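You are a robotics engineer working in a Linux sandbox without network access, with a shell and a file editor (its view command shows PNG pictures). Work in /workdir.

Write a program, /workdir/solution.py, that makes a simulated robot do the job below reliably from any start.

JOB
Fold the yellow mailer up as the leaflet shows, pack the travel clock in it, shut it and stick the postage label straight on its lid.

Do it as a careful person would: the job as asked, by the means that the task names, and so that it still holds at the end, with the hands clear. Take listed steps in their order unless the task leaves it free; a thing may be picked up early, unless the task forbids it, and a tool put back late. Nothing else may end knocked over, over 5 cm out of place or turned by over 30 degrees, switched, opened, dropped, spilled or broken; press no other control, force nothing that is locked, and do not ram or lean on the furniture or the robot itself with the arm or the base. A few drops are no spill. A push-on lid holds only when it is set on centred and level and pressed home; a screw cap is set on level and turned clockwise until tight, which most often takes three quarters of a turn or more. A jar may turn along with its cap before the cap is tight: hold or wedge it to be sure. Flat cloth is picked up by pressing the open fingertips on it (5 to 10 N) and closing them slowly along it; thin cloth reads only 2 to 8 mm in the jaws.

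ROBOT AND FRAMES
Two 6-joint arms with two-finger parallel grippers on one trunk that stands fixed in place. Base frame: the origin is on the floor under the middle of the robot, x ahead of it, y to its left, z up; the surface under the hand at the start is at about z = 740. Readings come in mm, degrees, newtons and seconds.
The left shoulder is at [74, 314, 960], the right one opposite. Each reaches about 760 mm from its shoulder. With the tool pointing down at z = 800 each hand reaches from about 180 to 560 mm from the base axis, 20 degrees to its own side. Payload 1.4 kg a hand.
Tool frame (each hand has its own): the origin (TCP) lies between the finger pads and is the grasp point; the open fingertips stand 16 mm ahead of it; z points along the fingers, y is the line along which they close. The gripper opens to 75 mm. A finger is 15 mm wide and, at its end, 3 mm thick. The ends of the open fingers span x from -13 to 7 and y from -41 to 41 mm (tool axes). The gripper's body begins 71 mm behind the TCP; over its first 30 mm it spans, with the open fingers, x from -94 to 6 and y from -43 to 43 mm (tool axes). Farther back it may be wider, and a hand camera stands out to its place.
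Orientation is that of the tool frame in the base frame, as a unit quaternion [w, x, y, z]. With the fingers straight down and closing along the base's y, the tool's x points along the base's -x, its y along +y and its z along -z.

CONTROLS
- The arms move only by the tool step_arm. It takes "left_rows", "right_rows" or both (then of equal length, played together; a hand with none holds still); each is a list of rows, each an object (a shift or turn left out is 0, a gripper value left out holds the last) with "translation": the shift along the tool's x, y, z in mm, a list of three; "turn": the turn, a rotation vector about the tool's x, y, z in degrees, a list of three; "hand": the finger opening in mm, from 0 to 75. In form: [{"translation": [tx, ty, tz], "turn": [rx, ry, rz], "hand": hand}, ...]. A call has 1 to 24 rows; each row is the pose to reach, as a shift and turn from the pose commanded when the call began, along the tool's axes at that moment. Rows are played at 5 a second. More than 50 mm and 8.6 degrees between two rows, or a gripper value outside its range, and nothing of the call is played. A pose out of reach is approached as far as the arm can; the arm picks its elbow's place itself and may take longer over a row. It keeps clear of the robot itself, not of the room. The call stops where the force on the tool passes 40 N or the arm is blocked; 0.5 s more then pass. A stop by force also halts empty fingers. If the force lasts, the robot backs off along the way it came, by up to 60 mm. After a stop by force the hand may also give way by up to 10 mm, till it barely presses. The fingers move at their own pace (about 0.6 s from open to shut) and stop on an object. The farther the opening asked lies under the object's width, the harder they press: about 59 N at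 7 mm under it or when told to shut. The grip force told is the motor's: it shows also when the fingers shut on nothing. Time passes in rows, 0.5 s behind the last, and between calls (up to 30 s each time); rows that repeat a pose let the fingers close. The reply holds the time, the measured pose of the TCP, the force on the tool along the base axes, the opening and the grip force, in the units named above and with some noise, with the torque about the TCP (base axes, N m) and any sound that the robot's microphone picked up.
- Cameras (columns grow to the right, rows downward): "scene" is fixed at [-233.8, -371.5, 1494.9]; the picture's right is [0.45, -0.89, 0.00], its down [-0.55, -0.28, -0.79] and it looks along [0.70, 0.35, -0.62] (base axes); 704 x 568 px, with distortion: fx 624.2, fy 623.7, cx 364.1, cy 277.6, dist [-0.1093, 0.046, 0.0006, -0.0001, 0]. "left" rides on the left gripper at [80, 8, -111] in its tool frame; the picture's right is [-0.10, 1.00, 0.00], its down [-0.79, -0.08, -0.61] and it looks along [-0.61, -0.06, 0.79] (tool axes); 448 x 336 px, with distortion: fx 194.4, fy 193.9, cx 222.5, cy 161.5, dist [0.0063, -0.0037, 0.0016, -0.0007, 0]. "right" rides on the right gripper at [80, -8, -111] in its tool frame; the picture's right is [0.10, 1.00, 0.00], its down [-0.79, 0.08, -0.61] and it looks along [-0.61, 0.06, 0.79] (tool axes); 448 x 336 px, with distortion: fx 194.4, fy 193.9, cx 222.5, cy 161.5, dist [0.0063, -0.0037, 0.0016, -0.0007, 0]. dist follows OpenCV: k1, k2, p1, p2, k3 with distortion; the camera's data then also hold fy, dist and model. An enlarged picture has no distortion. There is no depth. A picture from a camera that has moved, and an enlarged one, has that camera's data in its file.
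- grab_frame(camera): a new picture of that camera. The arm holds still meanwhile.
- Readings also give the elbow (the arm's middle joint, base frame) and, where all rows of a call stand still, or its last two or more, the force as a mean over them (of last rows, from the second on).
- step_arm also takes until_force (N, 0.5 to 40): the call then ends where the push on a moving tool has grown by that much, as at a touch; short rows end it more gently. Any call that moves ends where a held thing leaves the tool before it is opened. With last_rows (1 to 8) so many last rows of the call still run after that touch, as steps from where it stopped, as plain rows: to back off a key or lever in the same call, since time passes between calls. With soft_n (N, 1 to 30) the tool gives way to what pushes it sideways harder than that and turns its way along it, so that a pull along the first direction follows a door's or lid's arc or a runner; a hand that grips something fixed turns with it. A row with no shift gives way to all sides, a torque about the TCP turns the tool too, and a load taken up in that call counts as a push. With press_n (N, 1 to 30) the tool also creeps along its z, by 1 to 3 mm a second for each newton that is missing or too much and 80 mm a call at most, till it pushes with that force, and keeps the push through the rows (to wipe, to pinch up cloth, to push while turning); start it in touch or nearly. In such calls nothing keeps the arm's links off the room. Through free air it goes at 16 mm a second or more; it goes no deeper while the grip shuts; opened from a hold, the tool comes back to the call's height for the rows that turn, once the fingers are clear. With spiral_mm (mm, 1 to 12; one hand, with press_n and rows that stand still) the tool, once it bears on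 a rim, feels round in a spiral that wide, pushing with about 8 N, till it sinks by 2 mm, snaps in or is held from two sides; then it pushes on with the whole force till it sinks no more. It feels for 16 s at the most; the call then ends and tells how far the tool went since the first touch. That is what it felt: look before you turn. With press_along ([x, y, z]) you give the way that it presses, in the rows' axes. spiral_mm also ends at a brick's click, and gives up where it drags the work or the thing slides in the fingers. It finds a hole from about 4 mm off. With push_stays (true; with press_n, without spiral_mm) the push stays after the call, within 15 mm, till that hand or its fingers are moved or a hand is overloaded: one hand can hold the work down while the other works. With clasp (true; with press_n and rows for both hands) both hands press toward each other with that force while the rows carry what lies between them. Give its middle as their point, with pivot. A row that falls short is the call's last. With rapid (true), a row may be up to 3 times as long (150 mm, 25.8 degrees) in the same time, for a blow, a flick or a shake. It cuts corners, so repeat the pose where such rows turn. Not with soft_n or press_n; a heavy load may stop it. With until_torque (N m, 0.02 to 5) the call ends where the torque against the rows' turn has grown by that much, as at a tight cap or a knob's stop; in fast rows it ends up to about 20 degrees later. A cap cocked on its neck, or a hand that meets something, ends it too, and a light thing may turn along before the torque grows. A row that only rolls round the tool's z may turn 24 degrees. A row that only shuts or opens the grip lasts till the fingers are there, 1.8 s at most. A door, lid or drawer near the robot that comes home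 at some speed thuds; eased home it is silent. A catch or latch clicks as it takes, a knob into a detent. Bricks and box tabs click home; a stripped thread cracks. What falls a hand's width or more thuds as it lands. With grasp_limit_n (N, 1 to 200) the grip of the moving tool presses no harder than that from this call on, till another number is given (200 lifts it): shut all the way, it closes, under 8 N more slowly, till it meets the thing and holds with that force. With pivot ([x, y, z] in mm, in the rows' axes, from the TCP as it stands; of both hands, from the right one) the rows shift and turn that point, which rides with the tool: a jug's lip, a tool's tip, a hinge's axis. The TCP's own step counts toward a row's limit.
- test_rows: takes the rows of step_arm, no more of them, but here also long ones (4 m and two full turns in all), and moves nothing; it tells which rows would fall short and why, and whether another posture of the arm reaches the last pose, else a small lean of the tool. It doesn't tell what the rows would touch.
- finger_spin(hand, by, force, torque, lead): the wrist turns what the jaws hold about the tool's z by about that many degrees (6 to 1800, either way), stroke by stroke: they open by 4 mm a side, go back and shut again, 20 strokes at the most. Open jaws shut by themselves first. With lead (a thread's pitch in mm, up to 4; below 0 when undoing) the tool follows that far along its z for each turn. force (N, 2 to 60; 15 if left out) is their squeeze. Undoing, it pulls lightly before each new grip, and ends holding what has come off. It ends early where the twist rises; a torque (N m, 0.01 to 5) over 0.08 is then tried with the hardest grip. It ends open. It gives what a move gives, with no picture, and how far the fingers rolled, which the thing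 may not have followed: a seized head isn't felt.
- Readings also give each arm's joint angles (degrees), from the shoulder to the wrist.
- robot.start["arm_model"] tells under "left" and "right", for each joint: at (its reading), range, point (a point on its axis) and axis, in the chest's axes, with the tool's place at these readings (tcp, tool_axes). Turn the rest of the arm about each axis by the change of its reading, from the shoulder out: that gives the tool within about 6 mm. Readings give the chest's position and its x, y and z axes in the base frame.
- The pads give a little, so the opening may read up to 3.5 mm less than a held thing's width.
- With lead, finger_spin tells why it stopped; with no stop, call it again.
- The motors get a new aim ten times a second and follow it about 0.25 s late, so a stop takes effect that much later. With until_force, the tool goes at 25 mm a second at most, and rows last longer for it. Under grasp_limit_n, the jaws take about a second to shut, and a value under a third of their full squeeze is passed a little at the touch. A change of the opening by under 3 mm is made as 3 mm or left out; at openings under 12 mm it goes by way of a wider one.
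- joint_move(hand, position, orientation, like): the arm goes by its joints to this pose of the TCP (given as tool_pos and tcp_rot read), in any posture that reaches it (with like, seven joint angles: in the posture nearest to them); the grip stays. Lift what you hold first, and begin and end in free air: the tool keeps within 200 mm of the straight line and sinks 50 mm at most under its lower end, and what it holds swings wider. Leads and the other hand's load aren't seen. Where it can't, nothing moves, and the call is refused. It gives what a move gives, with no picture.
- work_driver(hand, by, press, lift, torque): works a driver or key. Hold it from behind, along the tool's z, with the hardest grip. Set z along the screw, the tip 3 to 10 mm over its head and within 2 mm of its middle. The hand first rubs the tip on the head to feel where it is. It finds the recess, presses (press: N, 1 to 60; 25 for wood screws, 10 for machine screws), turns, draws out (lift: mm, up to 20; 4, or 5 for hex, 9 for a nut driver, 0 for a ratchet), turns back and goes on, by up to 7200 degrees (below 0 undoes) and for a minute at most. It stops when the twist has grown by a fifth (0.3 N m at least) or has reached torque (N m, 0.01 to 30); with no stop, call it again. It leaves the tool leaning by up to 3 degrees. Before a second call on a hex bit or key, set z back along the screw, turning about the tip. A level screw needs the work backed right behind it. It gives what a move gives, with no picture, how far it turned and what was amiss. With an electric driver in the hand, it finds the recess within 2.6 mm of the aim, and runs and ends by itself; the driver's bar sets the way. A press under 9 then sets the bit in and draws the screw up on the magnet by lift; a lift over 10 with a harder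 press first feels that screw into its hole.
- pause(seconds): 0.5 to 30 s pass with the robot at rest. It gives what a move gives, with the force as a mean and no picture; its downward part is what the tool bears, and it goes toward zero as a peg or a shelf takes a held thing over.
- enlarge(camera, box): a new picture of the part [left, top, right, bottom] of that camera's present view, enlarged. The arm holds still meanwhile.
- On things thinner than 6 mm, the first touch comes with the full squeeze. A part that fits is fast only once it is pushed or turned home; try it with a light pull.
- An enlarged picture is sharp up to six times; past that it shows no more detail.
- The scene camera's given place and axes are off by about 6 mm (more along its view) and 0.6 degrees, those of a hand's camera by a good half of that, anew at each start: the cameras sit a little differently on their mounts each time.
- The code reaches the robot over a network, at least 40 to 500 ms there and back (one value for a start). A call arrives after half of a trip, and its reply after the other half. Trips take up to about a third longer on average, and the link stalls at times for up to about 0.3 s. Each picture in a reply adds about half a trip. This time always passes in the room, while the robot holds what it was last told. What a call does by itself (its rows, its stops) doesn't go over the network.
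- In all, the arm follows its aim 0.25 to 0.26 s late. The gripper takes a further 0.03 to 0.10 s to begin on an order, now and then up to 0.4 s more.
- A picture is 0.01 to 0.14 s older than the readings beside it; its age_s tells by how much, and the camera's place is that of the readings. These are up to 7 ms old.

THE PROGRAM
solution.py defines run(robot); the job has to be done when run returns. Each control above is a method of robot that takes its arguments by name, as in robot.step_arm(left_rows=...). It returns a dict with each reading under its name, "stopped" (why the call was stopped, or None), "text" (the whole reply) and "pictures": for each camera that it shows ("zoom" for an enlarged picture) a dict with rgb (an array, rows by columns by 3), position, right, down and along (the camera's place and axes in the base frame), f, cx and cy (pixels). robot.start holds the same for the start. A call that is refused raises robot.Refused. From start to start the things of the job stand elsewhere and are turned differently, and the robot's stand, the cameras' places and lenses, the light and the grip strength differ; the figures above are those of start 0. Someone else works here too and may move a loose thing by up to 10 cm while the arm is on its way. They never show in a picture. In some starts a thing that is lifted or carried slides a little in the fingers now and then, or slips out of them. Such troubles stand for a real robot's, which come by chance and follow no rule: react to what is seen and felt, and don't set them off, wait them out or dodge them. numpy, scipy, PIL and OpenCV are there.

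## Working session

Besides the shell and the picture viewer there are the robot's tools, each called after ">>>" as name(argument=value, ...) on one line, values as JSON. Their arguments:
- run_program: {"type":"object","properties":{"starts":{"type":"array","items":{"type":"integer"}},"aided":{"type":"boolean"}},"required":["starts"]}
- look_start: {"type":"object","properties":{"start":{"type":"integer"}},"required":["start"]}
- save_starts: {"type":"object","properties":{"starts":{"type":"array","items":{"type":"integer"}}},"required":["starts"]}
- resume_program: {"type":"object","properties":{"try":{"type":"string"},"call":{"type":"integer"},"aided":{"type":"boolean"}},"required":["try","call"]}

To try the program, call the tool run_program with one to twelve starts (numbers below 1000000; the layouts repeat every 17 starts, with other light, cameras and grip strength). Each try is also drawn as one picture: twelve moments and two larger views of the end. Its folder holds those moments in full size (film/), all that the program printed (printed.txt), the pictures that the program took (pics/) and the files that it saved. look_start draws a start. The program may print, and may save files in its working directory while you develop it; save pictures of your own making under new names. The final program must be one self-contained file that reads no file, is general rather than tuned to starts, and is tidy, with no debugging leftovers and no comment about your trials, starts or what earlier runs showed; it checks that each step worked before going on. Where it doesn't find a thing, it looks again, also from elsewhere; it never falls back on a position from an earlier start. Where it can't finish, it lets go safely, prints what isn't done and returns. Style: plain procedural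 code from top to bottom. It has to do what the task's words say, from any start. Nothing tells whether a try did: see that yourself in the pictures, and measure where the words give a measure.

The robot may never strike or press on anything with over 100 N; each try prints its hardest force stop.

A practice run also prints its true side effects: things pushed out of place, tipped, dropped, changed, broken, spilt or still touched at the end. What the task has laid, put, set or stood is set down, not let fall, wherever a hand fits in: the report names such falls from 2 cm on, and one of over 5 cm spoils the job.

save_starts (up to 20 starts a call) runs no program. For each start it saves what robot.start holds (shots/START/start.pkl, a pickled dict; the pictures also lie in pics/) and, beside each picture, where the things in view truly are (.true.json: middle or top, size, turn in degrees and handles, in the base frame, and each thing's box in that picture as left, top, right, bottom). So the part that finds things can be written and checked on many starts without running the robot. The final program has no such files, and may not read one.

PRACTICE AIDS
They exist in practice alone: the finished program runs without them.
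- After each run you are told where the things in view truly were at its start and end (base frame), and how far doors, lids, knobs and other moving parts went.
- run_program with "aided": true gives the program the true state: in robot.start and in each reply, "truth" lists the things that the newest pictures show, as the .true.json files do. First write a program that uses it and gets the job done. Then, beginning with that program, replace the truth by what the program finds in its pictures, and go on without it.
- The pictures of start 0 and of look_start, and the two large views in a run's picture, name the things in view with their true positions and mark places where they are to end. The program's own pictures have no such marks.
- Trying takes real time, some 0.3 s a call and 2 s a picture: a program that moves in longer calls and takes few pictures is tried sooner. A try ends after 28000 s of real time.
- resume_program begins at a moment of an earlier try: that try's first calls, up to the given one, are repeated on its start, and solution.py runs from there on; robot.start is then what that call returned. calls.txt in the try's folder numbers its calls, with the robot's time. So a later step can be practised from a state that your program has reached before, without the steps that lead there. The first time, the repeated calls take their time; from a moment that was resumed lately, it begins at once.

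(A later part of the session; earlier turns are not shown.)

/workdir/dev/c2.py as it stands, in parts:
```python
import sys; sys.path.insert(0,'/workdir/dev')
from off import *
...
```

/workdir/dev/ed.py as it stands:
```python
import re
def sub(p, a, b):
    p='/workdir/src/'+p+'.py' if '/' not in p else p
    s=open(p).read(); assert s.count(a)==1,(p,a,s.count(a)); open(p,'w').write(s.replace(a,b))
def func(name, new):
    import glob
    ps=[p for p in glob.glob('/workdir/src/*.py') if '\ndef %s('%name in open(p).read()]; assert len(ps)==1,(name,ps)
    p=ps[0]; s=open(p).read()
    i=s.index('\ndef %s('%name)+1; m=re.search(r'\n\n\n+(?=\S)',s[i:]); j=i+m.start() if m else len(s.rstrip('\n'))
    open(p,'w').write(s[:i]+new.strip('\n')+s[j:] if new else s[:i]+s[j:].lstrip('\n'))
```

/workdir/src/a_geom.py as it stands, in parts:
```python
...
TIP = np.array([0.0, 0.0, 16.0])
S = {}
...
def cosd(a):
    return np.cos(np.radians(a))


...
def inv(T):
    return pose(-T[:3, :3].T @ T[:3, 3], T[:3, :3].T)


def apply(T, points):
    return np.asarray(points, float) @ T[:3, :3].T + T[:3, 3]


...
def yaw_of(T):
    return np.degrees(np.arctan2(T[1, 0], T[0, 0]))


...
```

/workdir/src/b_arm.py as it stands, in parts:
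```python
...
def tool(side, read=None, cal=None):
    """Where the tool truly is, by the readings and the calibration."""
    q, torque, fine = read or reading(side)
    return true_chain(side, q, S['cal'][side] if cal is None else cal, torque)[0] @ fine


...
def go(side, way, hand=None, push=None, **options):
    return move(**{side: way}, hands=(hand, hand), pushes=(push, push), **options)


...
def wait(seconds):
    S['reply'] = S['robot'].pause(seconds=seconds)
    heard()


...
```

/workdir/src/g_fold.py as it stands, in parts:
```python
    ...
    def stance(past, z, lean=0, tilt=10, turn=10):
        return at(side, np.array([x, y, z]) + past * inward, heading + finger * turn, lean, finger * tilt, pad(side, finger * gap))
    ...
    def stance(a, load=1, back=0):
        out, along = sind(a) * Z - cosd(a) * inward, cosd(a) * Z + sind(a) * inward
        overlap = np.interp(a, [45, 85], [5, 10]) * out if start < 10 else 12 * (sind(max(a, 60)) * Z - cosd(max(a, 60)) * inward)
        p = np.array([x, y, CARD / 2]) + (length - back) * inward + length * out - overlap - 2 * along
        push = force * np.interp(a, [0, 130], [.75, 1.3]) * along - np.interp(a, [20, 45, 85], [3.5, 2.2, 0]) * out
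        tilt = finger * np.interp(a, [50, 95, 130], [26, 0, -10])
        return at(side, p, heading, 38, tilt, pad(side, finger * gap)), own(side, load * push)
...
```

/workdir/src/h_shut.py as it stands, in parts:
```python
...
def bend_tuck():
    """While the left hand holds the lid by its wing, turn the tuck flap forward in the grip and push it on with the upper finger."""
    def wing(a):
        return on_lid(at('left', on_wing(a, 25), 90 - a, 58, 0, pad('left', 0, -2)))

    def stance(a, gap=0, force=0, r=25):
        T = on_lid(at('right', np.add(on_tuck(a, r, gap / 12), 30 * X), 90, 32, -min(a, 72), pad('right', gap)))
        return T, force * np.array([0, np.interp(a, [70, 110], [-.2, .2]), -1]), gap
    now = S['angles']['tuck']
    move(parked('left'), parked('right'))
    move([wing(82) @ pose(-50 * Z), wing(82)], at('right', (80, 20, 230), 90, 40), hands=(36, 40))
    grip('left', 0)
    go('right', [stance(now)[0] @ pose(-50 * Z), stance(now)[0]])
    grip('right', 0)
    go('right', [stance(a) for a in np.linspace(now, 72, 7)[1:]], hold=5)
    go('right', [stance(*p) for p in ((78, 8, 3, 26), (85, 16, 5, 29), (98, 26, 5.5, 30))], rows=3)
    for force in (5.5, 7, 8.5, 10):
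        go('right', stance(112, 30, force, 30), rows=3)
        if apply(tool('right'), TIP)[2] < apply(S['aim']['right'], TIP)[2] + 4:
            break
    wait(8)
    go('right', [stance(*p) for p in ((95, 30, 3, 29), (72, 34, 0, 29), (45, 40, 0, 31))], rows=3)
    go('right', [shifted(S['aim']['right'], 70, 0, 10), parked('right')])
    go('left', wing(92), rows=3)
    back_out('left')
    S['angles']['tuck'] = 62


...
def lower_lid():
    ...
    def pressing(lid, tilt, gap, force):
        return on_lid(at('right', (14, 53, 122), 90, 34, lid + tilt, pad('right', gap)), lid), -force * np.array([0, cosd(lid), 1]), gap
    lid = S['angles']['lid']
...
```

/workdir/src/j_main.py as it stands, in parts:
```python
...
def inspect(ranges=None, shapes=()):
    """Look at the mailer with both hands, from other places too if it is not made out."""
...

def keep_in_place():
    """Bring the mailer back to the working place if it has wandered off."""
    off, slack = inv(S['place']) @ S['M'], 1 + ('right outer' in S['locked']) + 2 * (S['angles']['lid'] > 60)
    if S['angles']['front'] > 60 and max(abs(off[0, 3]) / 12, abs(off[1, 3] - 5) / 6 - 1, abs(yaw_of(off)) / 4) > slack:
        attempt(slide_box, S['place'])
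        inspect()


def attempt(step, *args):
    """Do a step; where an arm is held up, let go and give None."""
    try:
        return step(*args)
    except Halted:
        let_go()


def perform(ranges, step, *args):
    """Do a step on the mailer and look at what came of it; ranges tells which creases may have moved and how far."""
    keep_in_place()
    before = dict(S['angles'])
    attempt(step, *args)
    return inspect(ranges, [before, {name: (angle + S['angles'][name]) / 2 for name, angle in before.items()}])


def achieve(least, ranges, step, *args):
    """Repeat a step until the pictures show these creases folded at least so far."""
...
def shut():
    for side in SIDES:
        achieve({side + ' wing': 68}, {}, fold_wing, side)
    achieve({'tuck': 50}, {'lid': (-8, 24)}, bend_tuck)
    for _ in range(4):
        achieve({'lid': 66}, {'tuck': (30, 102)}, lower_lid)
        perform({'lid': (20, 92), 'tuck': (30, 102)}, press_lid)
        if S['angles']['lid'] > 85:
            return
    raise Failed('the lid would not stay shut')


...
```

>>> resume_program(try="079_start7", call=433, aided=true)

```text
start 7: the program ran to its end; ended at 1033 s after 38 calls; force stops 0; side effects: none; picture: runs/080_start7/film.png
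truly, at the start (base frame, mm): yellow mailer middle [334.0, 7.0, 741.0], turned 6.0 degrees; travel clock middle [397.0, 360.0, 752.0], turned 127.0 degrees; yellow mailer inside top [334.0, 11.0, 743.0], turned 6.0 degrees; postage label middle [414.0, -267.0, 815.0], turned -68.0 degrees; yellow mailer front wall middle [342.0, -68.0, 741.0], turned to 0.0 degrees (shut 90.0, open 0.0); yellow mailer left front ear middle [235.0, -78.0, 741.0], turned to -0.0 degrees (shut 90.0, open 0.0); yellow mailer left outer wall middle [222.0, -4.0, 741.0], turned to -0.0 degrees (shut 90.0, open 0.0); yellow mailer right front ear middle [448.0, -56.0, 741.0], turned to -0.0 degrees (shut 90.0, open 0.0); yellow mailer lid middle [319.0, 156.0, 741.0], turned to -0.0 degrees (shut 90.0, open 0.0); yellow mailer left wall top middle [195.0, -7.0, 741.0], turned to -0.0 degrees (shut 90.0, open 0.0); label feeder middle [452.0, -252.0, 777.0], turned -68.0 degrees; yellow mailer back wall middle [327.0, 82.0, 741.0], turned to -0.0 degrees (shut 90.0, open 0.0); yellow mailer left lid wing middle [225.0, 147.0, 741.0], turned to 0.0 degrees (shut 90.0, open 0.0); yellow mailer tuck flap middle [312.0, 226.0, 741.0], turned to 0.0 degrees (shut 90.0, open 0.0); yellow mailer left inner wall middle [169.0, -10.0, 741.0], turned to -0.0 degrees (shut 90.0, open 0.0); yellow mailer right outer wall middle [446.0, 18.0, 741.0], turned to -0.0 degrees (shut 90.0, open 0.0)
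truly, at the end (base frame, mm): yellow mailer inside top [391.0, 56.0, 743.0], turned -91.0 degrees; postage label middle [388.0, 33.0, 789.0], turned -91.0 degrees; label feeder middle [451.0, -252.0, 777.0], turned -68.0 degrees; yellow mailer left wall top middle [388.0, 141.0, 790.0], turned to 78.4 degrees (shut 90.0, open 0.0); yellow mailer right wall top middle [385.0, -29.0, 789.0], turned to 92.4 degrees (shut 90.0, open 0.0); yellow mailer left outer wall middle [388.0, 145.0, 766.0], turned to 89.5 degrees (shut 90.0, open 0.0); yellow mailer left inner wall middle [388.0, 138.0, 768.0], turned to 100.5 degrees (shut 90.0, open 0.0); yellow mailer left lid wing middle [388.0, 134.0, 770.0], turned to 88.7 degrees (shut 90.0, open 0.0); yellow mailer right outer wall middle [385.0, -32.0, 766.0], turned to 89.4 degrees (shut 90.0, open 0.0); yellow mailer right lid wing middle [385.0, -21.0, 770.0], turned to 88.6 degrees (shut 90.0, open 0.0); yellow mailer right inner wall middle [385.0, -25.0, 766.0], turned to 86.7 degrees (shut 90.0, open 0.0); letter box door of flat 8 middle [242.0, -546.0, 1007.0], turned to 0.0 degrees (shut 0.0, open 88.0); letter flap of flat 8 middle [242.0, -546.0, 1040.0], turned to -0.0 degrees (shut 0.0, open 80.0); yellow mailer lid middle [387.0, 56.0, 787.0], turned to 91.5 degrees (shut 90.0, open 0.0); yellow mailer front wall middle [335.0, 57.0, 765.0], turned to 89.4 degrees (shut 90.0, open 0.0); yellow mailer tuck flap middle [338.0, 57.0, 764.0], turned to 87.9 degrees (shut 90.0, open 0.0)
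truly, parts that move: yellow mailer front wall turns from 90 (shut) to 0 (open) degrees: 0 at the start, 0 to 135.7 on the way, 89.4 at the end; yellow mailer left front ear turns from 90 (shut) to 0 (open) degrees: -0 at the start, -2.5 to 144.1 on the way, 89.4 at the end; yellow mailer left outer wall turns from 90 (shut) to 0 (open) degrees: -0 at the start, -0 to 92.1 on the way, 89.5 at the end; yellow mailer right front ear turns from 90 (shut) to 0 (open) degrees: -0 at the start, -2.5 to 140.6 on the way, 89.4 at the end; yellow mailer lid turns from 90 (shut) to 0 (open) degrees: -0 at the start, -3.3 to 91.5 on the way, 91.5 at the end; yellow mailer left wall top turns from 90 (shut) to 0 (open) degrees: -0 at the start, -0.1 to 81.3 on the way, 78.4 at the end; yellow mailer back wall turns from 90 (shut) to 0 (open) degrees: -0 at the start, -0 to 91.6 on the way, 91.2 at the end; yellow mailer left lid wing turns from 90 (shut) to 0 (open) degrees: 0 at the start, -21.4 to 144.3 on the way, 88.7 at the end
```

>>> resume_program(try="079_start0", call=381, aided=true)

```text
start 0: the program ran to its end; ended at 955 s after 98 calls; force stops 0; side effects: none; picture: runs/081_start0/film.png
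truly, at the start (base frame, mm): yellow mailer middle [297.0, 98.0, 741.0], turned -72.0 degrees; travel clock middle [406.0, 403.0, 752.0], turned -163.0 degrees; yellow mailer inside top [300.0, 99.0, 743.0], turned -72.0 degrees; postage label middle [423.0, -301.0, 815.0], turned -68.0 degrees; letter box door of flat 8 middle [242.0, -546.0, 1007.0], turned to 0.0 degrees (shut 0.0, open 88.0); letter flap of flat 8 middle [242.0, -546.0, 1040.0], turned to -0.0 degrees (shut 0.0, open 80.0); letter box door of flat 7 middle [512.0, -546.0, 1007.0], turned to 0.0 degrees (shut 0.0, open 88.0); letter flap of flat 7 middle [512.0, -546.0, 1040.0], turned to -0.0 degrees (shut 0.0, open 80.0); label feeder middle [461.0, -285.0, 777.0], turned -68.0 degrees; yellow mailer left inner wall middle [246.0, 256.0, 741.0], turned to 0.0 degrees (shut 90.0, open 0.0); yellow mailer left wall top middle [254.0, 231.0, 741.0], turned to -0.0 degrees (shut 90.0, open 0.0); yellow mailer left outer wall middle [262.0, 205.0, 741.0], turned to -0.0 degrees (shut 90.0, open 0.0); yellow mailer left back ear middle [335.0, 222.0, 741.0], turned to 0.0 degrees (shut 90.0, open 0.0); yellow mailer left front ear middle [193.0, 177.0, 741.0], turned to -0.0 degrees (shut 90.0, open 0.0); yellow mailer left lid wing middle [412.0, 233.0, 741.0], turned to 0.0 degrees (shut 90.0, open 0.0); yellow mailer right inner wall middle [347.0, -61.0, 741.0], turned to 0.0 degrees (shut 90.0, open 0.0)
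truly, at the end (base frame, mm): postage label middle [363.0, 22.0, 789.0], turned -93.0 degrees; yellow mailer right wall top middle [358.0, -43.0, 790.0], turned to 88.7 degrees (shut 90.0, open 0.0); yellow mailer left wall top middle [366.0, 128.0, 790.0], turned to 78.2 degrees (shut 90.0, open 0.0); label feeder middle [461.0, -285.0, 777.0], turned -68.0 degrees; yellow mailer right outer wall middle [358.0, -46.0, 766.0], turned to 89.4 degrees (shut 90.0, open 0.0); yellow mailer left outer wall middle [366.0, 131.0, 766.0], turned to 89.5 degrees (shut 90.0, open 0.0); yellow mailer right lid wing middle [358.0, -35.0, 770.0], turned to 88.6 degrees (shut 90.0, open 0.0); yellow mailer right inner wall middle [358.0, -39.0, 766.0], turned to 90.5 degrees (shut 90.0, open 0.0); yellow mailer left inner wall middle [365.0, 124.0, 768.0], turned to 100.7 degrees (shut 90.0, open 0.0); yellow mailer left lid wing middle [365.0, 120.0, 770.0], turned to 88.7 degrees (shut 90.0, open 0.0); letter box door of flat 8 middle [242.0, -546.0, 1007.0], turned to 0.0 degrees (shut 0.0, open 88.0); letter flap of flat 8 middle [242.0, -546.0, 1040.0], turned to -0.0 degrees (shut 0.0, open 80.0); yellow mailer lid middle [362.0, 42.0, 787.0], turned to 91.5 degrees (shut 90.0, open 0.0); yellow mailer front wall middle [310.0, 45.0, 765.0], turned to 89.3 degrees (shut 90.0, open 0.0); yellow mailer tuck flap middle [313.0, 44.0, 764.0], turned to 87.9 degrees (shut 90.0, open 0.0); letter box door of flat 6 middle [242.0, -546.0, 1132.0], turned to 0.0 degrees (shut 0.0, open 88.0)
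truly, parts that move: letter box door of flat 8 turns from 0 (shut) to 88 (open) degrees: 0 at the start, 0 to 0 on the way, 0 at the end; letter flap of flat 8 turns from 0 (shut) to 80 (open) degrees: -0 at the start, -0 to -0 on the way, -0 at the end; letter box door of flat 7 turns from 0 (shut) to 88 (open) degrees: 0 at the start, 0 to 0 on the way, 0 at the end; letter flap of flat 7 turns from 0 (shut) to 80 (open) degrees: -0 at the start, -0 to -0 on the way, -0 at the end; yellow mailer left inner wall turns from 90 (shut) to 0 (open) degrees: 0 at the start, 0 to 120.6 on the way, 100.7 at the end; yellow mailer left wall top turns from 90 (shut) to 0 (open) degrees: -0 at the start, -0 to 81.9 on the way, 78.2 at the end; yellow mailer left outer wall turns from 90 (shut) to 0 (open) degrees: -0 at the start, -0.4 to 92.7 on the way, 89.5 at the end; yellow mailer left back ear turns from 90 (shut) to 0 (open) degrees: 0 at the start, -6.7 to 138.7 on the way, 89.5 at the end
```

```bash
cd /workdir && cat runs/080*/printed.txt runs/081*/printed.txt; ./seg 80 7 0 455 130; echo; ./seg 81 0 0 460 140 | grep -v '^#[0-9]* L(-1[01]'; ./show 80_7 all 439-472 3 448
```

```text
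#434 L(-54 31 164) e(0 -1 -1) f(0 0 0) o74.8 R(111 -44 127) e(0 0 1) f(0 0 0) o74.8 M 388 57 741 y-91 t0 | L=91 lo=90 lt=78 li=100
#435 R(309 -74 171) e(1 -3 0) f(0 1 -1) o74.8 | F=89 B=91 T=88 lfe=89 
#437 R(345 -13 176) e(1 0 1) f(0 0 0) o74.8 | 
#439 R(352 -10 93) e(0 -1 1) f(-1 4 -3) o47.8 | 
 label [-0.37 1.34 -1.41 -0.01 -0.19 0.05]
#441 R(339 14 77) e(2 2 4) f(-1 2 -1) o47.8 | 
#442 R(338 11 81) e(0 1 3) f(0 2 -2) o0.2 | !rlabel=0
#443 R(336 22 156) e(0 0 3) f(-1 4 -3) o0.2 | !rlabel=0
#444 R(28 -9 107) e(1 -1 -2) f(0 0 0) o0.2 | 
#445 | 
 hanging [-0.21 3.03 0.77 0.09 -0.36 -0.52]
== take_label 446 
#447 R(27 -25 58) e(1 0 1) f(0 0 0) o0.2 M 387 57 742 y-91 t0 | !rlabel=0
#448 L(19 15 58) e(0 -1 0) f(0 0 0) o27.8 M 387 57 741 y-91 t0 | !llabel=2
#449 L(19 15 50) e(0 -1 0) f(0 0 -6) o27.8 M 387 56 741 y-91 t0 | !llabel=0
#450 R(29 -23 61) e(3 0 -1) f(0 0 0) o14.2 | !rlabel=0
#451 R(86 -47 63) e(0 0 1) f(0 0 0) o14.2 | !rlabel=0
#452 R(195 -28 108) e(-2 -1 2) f(0 3 -2) o14.2 | 
#453 R(165 -21 136) e(0 -1 1) f(0 0 -1) o14.2 | 
#454 L(17 -17 49) e(-4 -4 -1) f(1 0 -9) o27.6 | !llabel=1
#455 L(36 -21 49) e(-3 -3 -1) f(1 0 -8) o27.6 | !llabel=1

#382 L(-166 -18 136) e(-1 2 1) f(0 0 0) o75.0 R(165 -20 134) e(0 0 -1) f(0 0 0) o75.0 M 377 46 741 y-90 t0 | lo=90 lt=78 li=101 lfe=89 lbe=8
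#383 L(-81 26 105) e(0 3 2) f(0 -1 1) o36.1 R(80 21 229) e(0 1 -1) f(0 0 0) o40.0 | F=90 B=90 
#384 L(-81 28 106) e(0 4 2) f(-1 -1 2) o2.0 M 377 43 742 y-91 t0 | 
#385 R(31 57 174) e(1 2 0) f(0 0 0) o40.0 | 
#386 R(30 54 172) e(0 -2 -2) f(0 0 0) o2.2 M 379 42 742 y-89 t0 | T=-2 lw=81 
#387 R(31 33 158) e(1 2 1) f(1 -1 1) o2.0 M 380 42 742 y-90 t1 | T=70 
#388 R(30 24 143) e(0 4 7) f(1 -2 -6) o26.3 M 377 44 741 y-92 t0 | T=75 lw=83 
#389 R(30 25 139) e(0 4 12) f(0 1 -7) o30.8 M 376 44 742 y-92 t0 | T=76 
#390 R(30 24 131) e(0 4 4) f(1 -1 -7) o30.8 M 377 44 741 y-92 t0 | T=97 
#391 R(31 23 127) e(1 3 0) f(1 -1 -8) o30.8 | T=109 
#392 R(53 6 75) e(23 -14 -52) f(0 0 -2) o30.2 M 383 40 741 y-87 t0 | T=65 lw=78 
#393 R(32 18 156) e(2 -3 -5) f(0 1 0) o40.3 M 383 39 742 y-87 t0 | T=46 
#394 R(163 -20 135) e(-2 0 0) f(0 0 0) o40.3 M 385 38 742 y-85 t0 | T=50 lw=76 
#395 L(-76 27 106) e(-1 4 3) f(0 -1 1) o2.0 M 391 36 741 y-81 t0 | lw=83 
#396 L(-75 -16 133) e(-1 2 2) f(0 -1 0) o30.0 | 
== bend_tuck 396 
 fit 0.96 s0.000 d(8 15 9.2) F=90/90 B=90/90 T=51/50 lo=90/90 lt=90/78 li=90/101 lfe=90/89 lbe=90/89 lw=79/83 ro=90/89 rt=90/89 ri=90/90 rfe
== inspect 399 
#400 L(-165 -18 133) e(0 2 -2) f(-1 -1 2) o74.5 R(96 -73 130) e(1 1 4) f(0 1 -2) o75.0 | 
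#401 R(45 -51 85) e(0 0 0) f(0 0 0) o30.5 | 
#402 R(46 -52 34) e(1 -1 -1) f(0 0 0) o2.5 M 393 37 742 y-81 t0 | 
#403 R(26 -75 34) e(1 2 -1) f(0 0 1) o2.5 M 376 45 742 y-91 t0 | 
#404 L(-152 -25 133) e(0 2 -2) f(-1 -1 2) o74.5 R(67 -50 80) e(-1 0 0) f(0 0 0) o30.5 M 376 45 741 y-91 t0 | 
== slide_box 404 
 fit 0.95 s0.000 d(1 5 -0.6)
== inspect 407 
#408 L(-165 -18 135) e(0 2 0) f(0 0 0) o74.5 R(119 -8 205) e(-1 2 0) f(0 0 0) o74.5 | 
#409 R(13 58 169) e(-1 -2 -4) f(1 0 1) o47.6 | 
#410 R(17 47 158) e(3 -4 -9) f(1 -1 -1) o47.6 | L=2 T=66 
#411 R(18 40 143) e(4 -3 -7) f(0 0 -3) o43.7 | L=4 T=97 
#412 R(18 37 136) e(4 -5 -6) f(0 1 -4) o37.8 | L=6 T=113 
#413 R(18 34 132) e(4 -6 -2) f(-1 1 -6) o26.9 | T=125 
== fork_tuck 413 
#414 R(16 6 118) e(2 2 0) f(0 0 -5) o27.2 | B=92 L=21 T=128 
#415 L(18 56 5) e(-2 -1 -2) f(0 0 0) o0.0 | 
#416 L(17 55 -1) e(-3 -2 -1) f(1 0 -14) o0.0 | 
#417 R(17 -4 109) e(3 3 1) f(-1 1 -6) o27.2 | L=30 
#418 R(17 -11 99) e(3 5 2) f(-1 1 -5) o27.2 | L=40 T=131 lw=86 
#419 R(16 -16 87) e(2 6 3) f(-1 1 -5) o27.4 M 378 45 741 y-91 t0 | L=50 lw=87 rw=87 
#420 R(17 -19 78) e(3 7 4) f(0 2 -4) o27.4 M 379 45 741 y-91 t0 | L=58 
#421 R(17 -22 65) e(3 6 3) f(0 2 -3) o29.4 | L=67 T=127 
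#422 R(16 -29 57) e(2 0 -2) f(0 -2 -2) o29.7 M 377 45 741 y-91 t0 | L=74 T=122 
#423 R(14 -34 60) e(0 0 3) f(-1 1 -5) o37.8 M 375 46 741 y-92 t0 | L=72 T=106 
#424 R(14 -38 58) e(0 3 3) f(0 -1 -5) o45.9 M 371 46 741 y-92 t0 | L=74 T=100 
#425 R(19 -50 47) e(5 -4 -5) f(0 0 -4) o50.1 M 363 43 741 y-93 t0 | L=89 T=91 
#426 R(19 -49 46) e(5 -4 -3) f(-1 0 -8) o49.8 | L=91 T=88 lw=89 
#427 R(11 -44 122) e(-3 2 3) f(0 0 -1) o49.8 M 364 43 741 y-93 t0 | 
#428 R(163 -19 137) e(-2 1 2) f(0 0 -1) o49.8 | 
#429 L(22 72 30) e(2 0 0) f(0 0 0) o0.0 | 
#430 L(-165 -18 135) e(0 2 0) f(0 0 0) o0.0 | 
== lower_lid 430 
 fit 0.99 s0.000 d(1 -13 -2.2) L=93/91 T=102/88 lw=88/89 rw=88/89
== inspect 433 
#434 L(-199 -19 135) e(1 1 0) f(0 0 0) o75.0 R(0 -30 100) e(0 0 0) f(0 0 0) o49.8 | 
#435 R(2 -33 59) e(2 -1 0) f(0 0 0) o49.8 | 
#436 R(2 -35 47) e(2 -3 -4) f(0 0 -11) o49.8 | 
#437 | 
#438 R(0 -30 101) e(0 2 0) f(0 0 0) o49.8 | 
== press_lid 438 
 fit 0.99 s0.000 d(0 1 0.0) T=82/88
== inspect 441 
#442 L(-55 33 166) e(-1 1 1) f(0 0 -1) o75.0 | 
#443 R(298 -50 172) e(-2 -1 1) f(0 0 -1) o75.0 | 
#445 R(359 35 177) e(-1 1 0) f(0 0 0) o75.0 | 
#447 R(365 34 95) e(-1 0 0) f(0 2 0) o47.9 | !rlabel=9
 label [-0.12 -0.25 -3.2 0.3 -0.1 0.1 ]
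#449 R(360 59 75) e(0 1 1) f(0 0 0) o47.9 | !rlabel=6 !rfeeder=9
#450 R(361 57 82) e(0 1 2) f(0 1 -1) o0.3 | !rlabel=0 !rfeeder=0
#451 R(354 66 161) e(0 2 6) f(1 6 -5) o0.3 | !rlabel=0 !rfeeder=8
#452 R(30 -9 111) e(2 1 1) f(0 -1 0) o0.3 | 
#453 | 
 hanging [-5.07 1.57 -0.02 -0.05 -0.68 -0.13]
== take_label 454 
#455 R(31 -26 57) e(1 1 1) f(0 0 0) o0.3 M 362 43 741 y-93 t0 | !rlabel=0
#456 L(18 16 57) e(-1 0 -1) f(0 0 0) o28.3 M 362 43 742 y-93 t0 | !llabel=2
#457 L(17 17 52) e(-2 1 2) f(1 0 -8) o28.3 M 362 42 741 y-93 t0 | !llabel=0
#458 R(32 -23 63) e(2 1 2) f(0 0 -1) o14.3 | !rlabel=0
#459 R(92 -48 63) e(2 0 2) f(0 0 -1) o14.3 | !rlabel=0 !rslab=6
#460 R(199 -29 107) e(-2 -1 1) f(0 2 -1) o14.3 | 
```

View /workdir/pics/m.png

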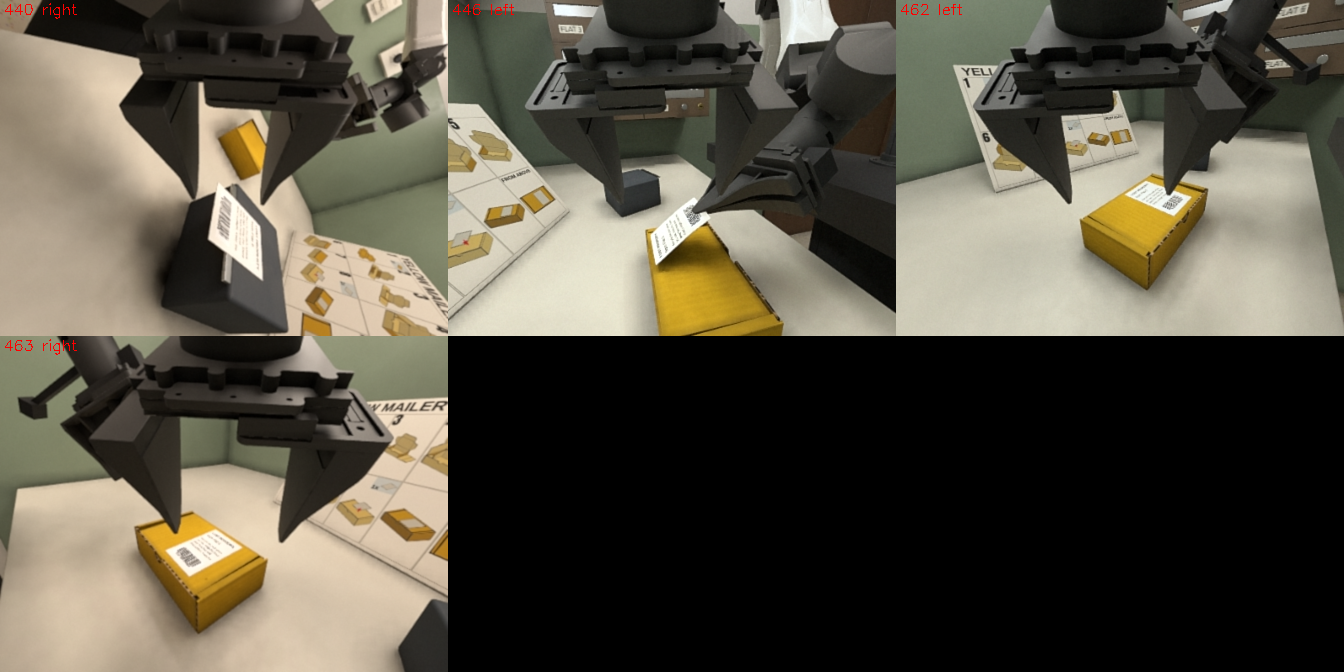

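```bash
cd /workdir && cat > /tmp/e.py <<'E'
import sys; sys.path.insert(0,'/workdir/dev')
from ed import *
sub('h_shut',"""    for force in (5.5, 7, 8.5, 10):
        go('right', stance(112, 30, force, 30), rows=3)
        if apply(tool('right'), TIP)[2] < apply(S['aim']['right'], TIP)[2] + 4:
            break
    wait(8)
""","""    for force in (5, 6, 7, 8, 9):
        go('right', stance(112, 30, force, 27), rows=3)
        if apply(tool('right'), TIP)[2] < apply(S['aim']['right'], TIP)[2] + 6:
            break
    wait(6)
""")
sub('h_shut',"-force * np.array([0, cosd(lid), 1]), gap","np.array([0, .3, -force]), gap")
sub('j_main',"achieve({'tuck': 50}","achieve({'tuck': 47}")
func('keep_in_place','''
def keep_in_place():
    """Bring the mailer back to the working place if it has wandered off; the later steps allow more slack."""
    off, slack = inv(S['place']) @ S['M'], 1 + ('right outer' in S['locked']) + (S['angles']['lid'] > 60)
    if S['angles']['front'] > 60 and not (abs(off[0, 3]) < 12 * slack and -6 - slack < off[1, 3] < 17 * slack and abs(yaw_of(off)) < 4 * slack):
        attempt(slide_box, S['place'])
        inspect({'lid': (20, 92), 'tuck': (30, 102)} if S['angles']['lid'] > 20 else None)
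''')
sub('j_main',"""        perform({'lid': (20, 92), 'tuck': (30, 102)}, press_lid)
""","""        attempt(press_lid)
        inspect({'lid': (20, 92), 'tuck': (30, 102)})
""")
E
python3 /tmp/e.py; ./dry t | grep -v ':[a-zA-Z]*=' ; ./mk f
```

```text
raise_walls:85 perform:37 attempt:28 set_front_wall:232 turn_up:81 !rwristT=-1
raise_walls:85 perform:37 attempt:28 set_front_wall:232 turn_up:84 !rwristT=5
pack:115 perform:37 attempt:28 pack_clock:160 set_clock_down:139 !lwristT=4
pack:115 perform:37 attempt:28 pack_clock:160 set_clock_down:139 !lwristT=4
pack:115 perform:37 attempt:28 pack_clock:160 set_clock_down:140 !lwristT=4
   label [0. 0. 0. 0. 0. 0.]
   hanging [0. 0. 0. 0. 0. 0.]
seconds 636.2
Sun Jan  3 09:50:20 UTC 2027
```

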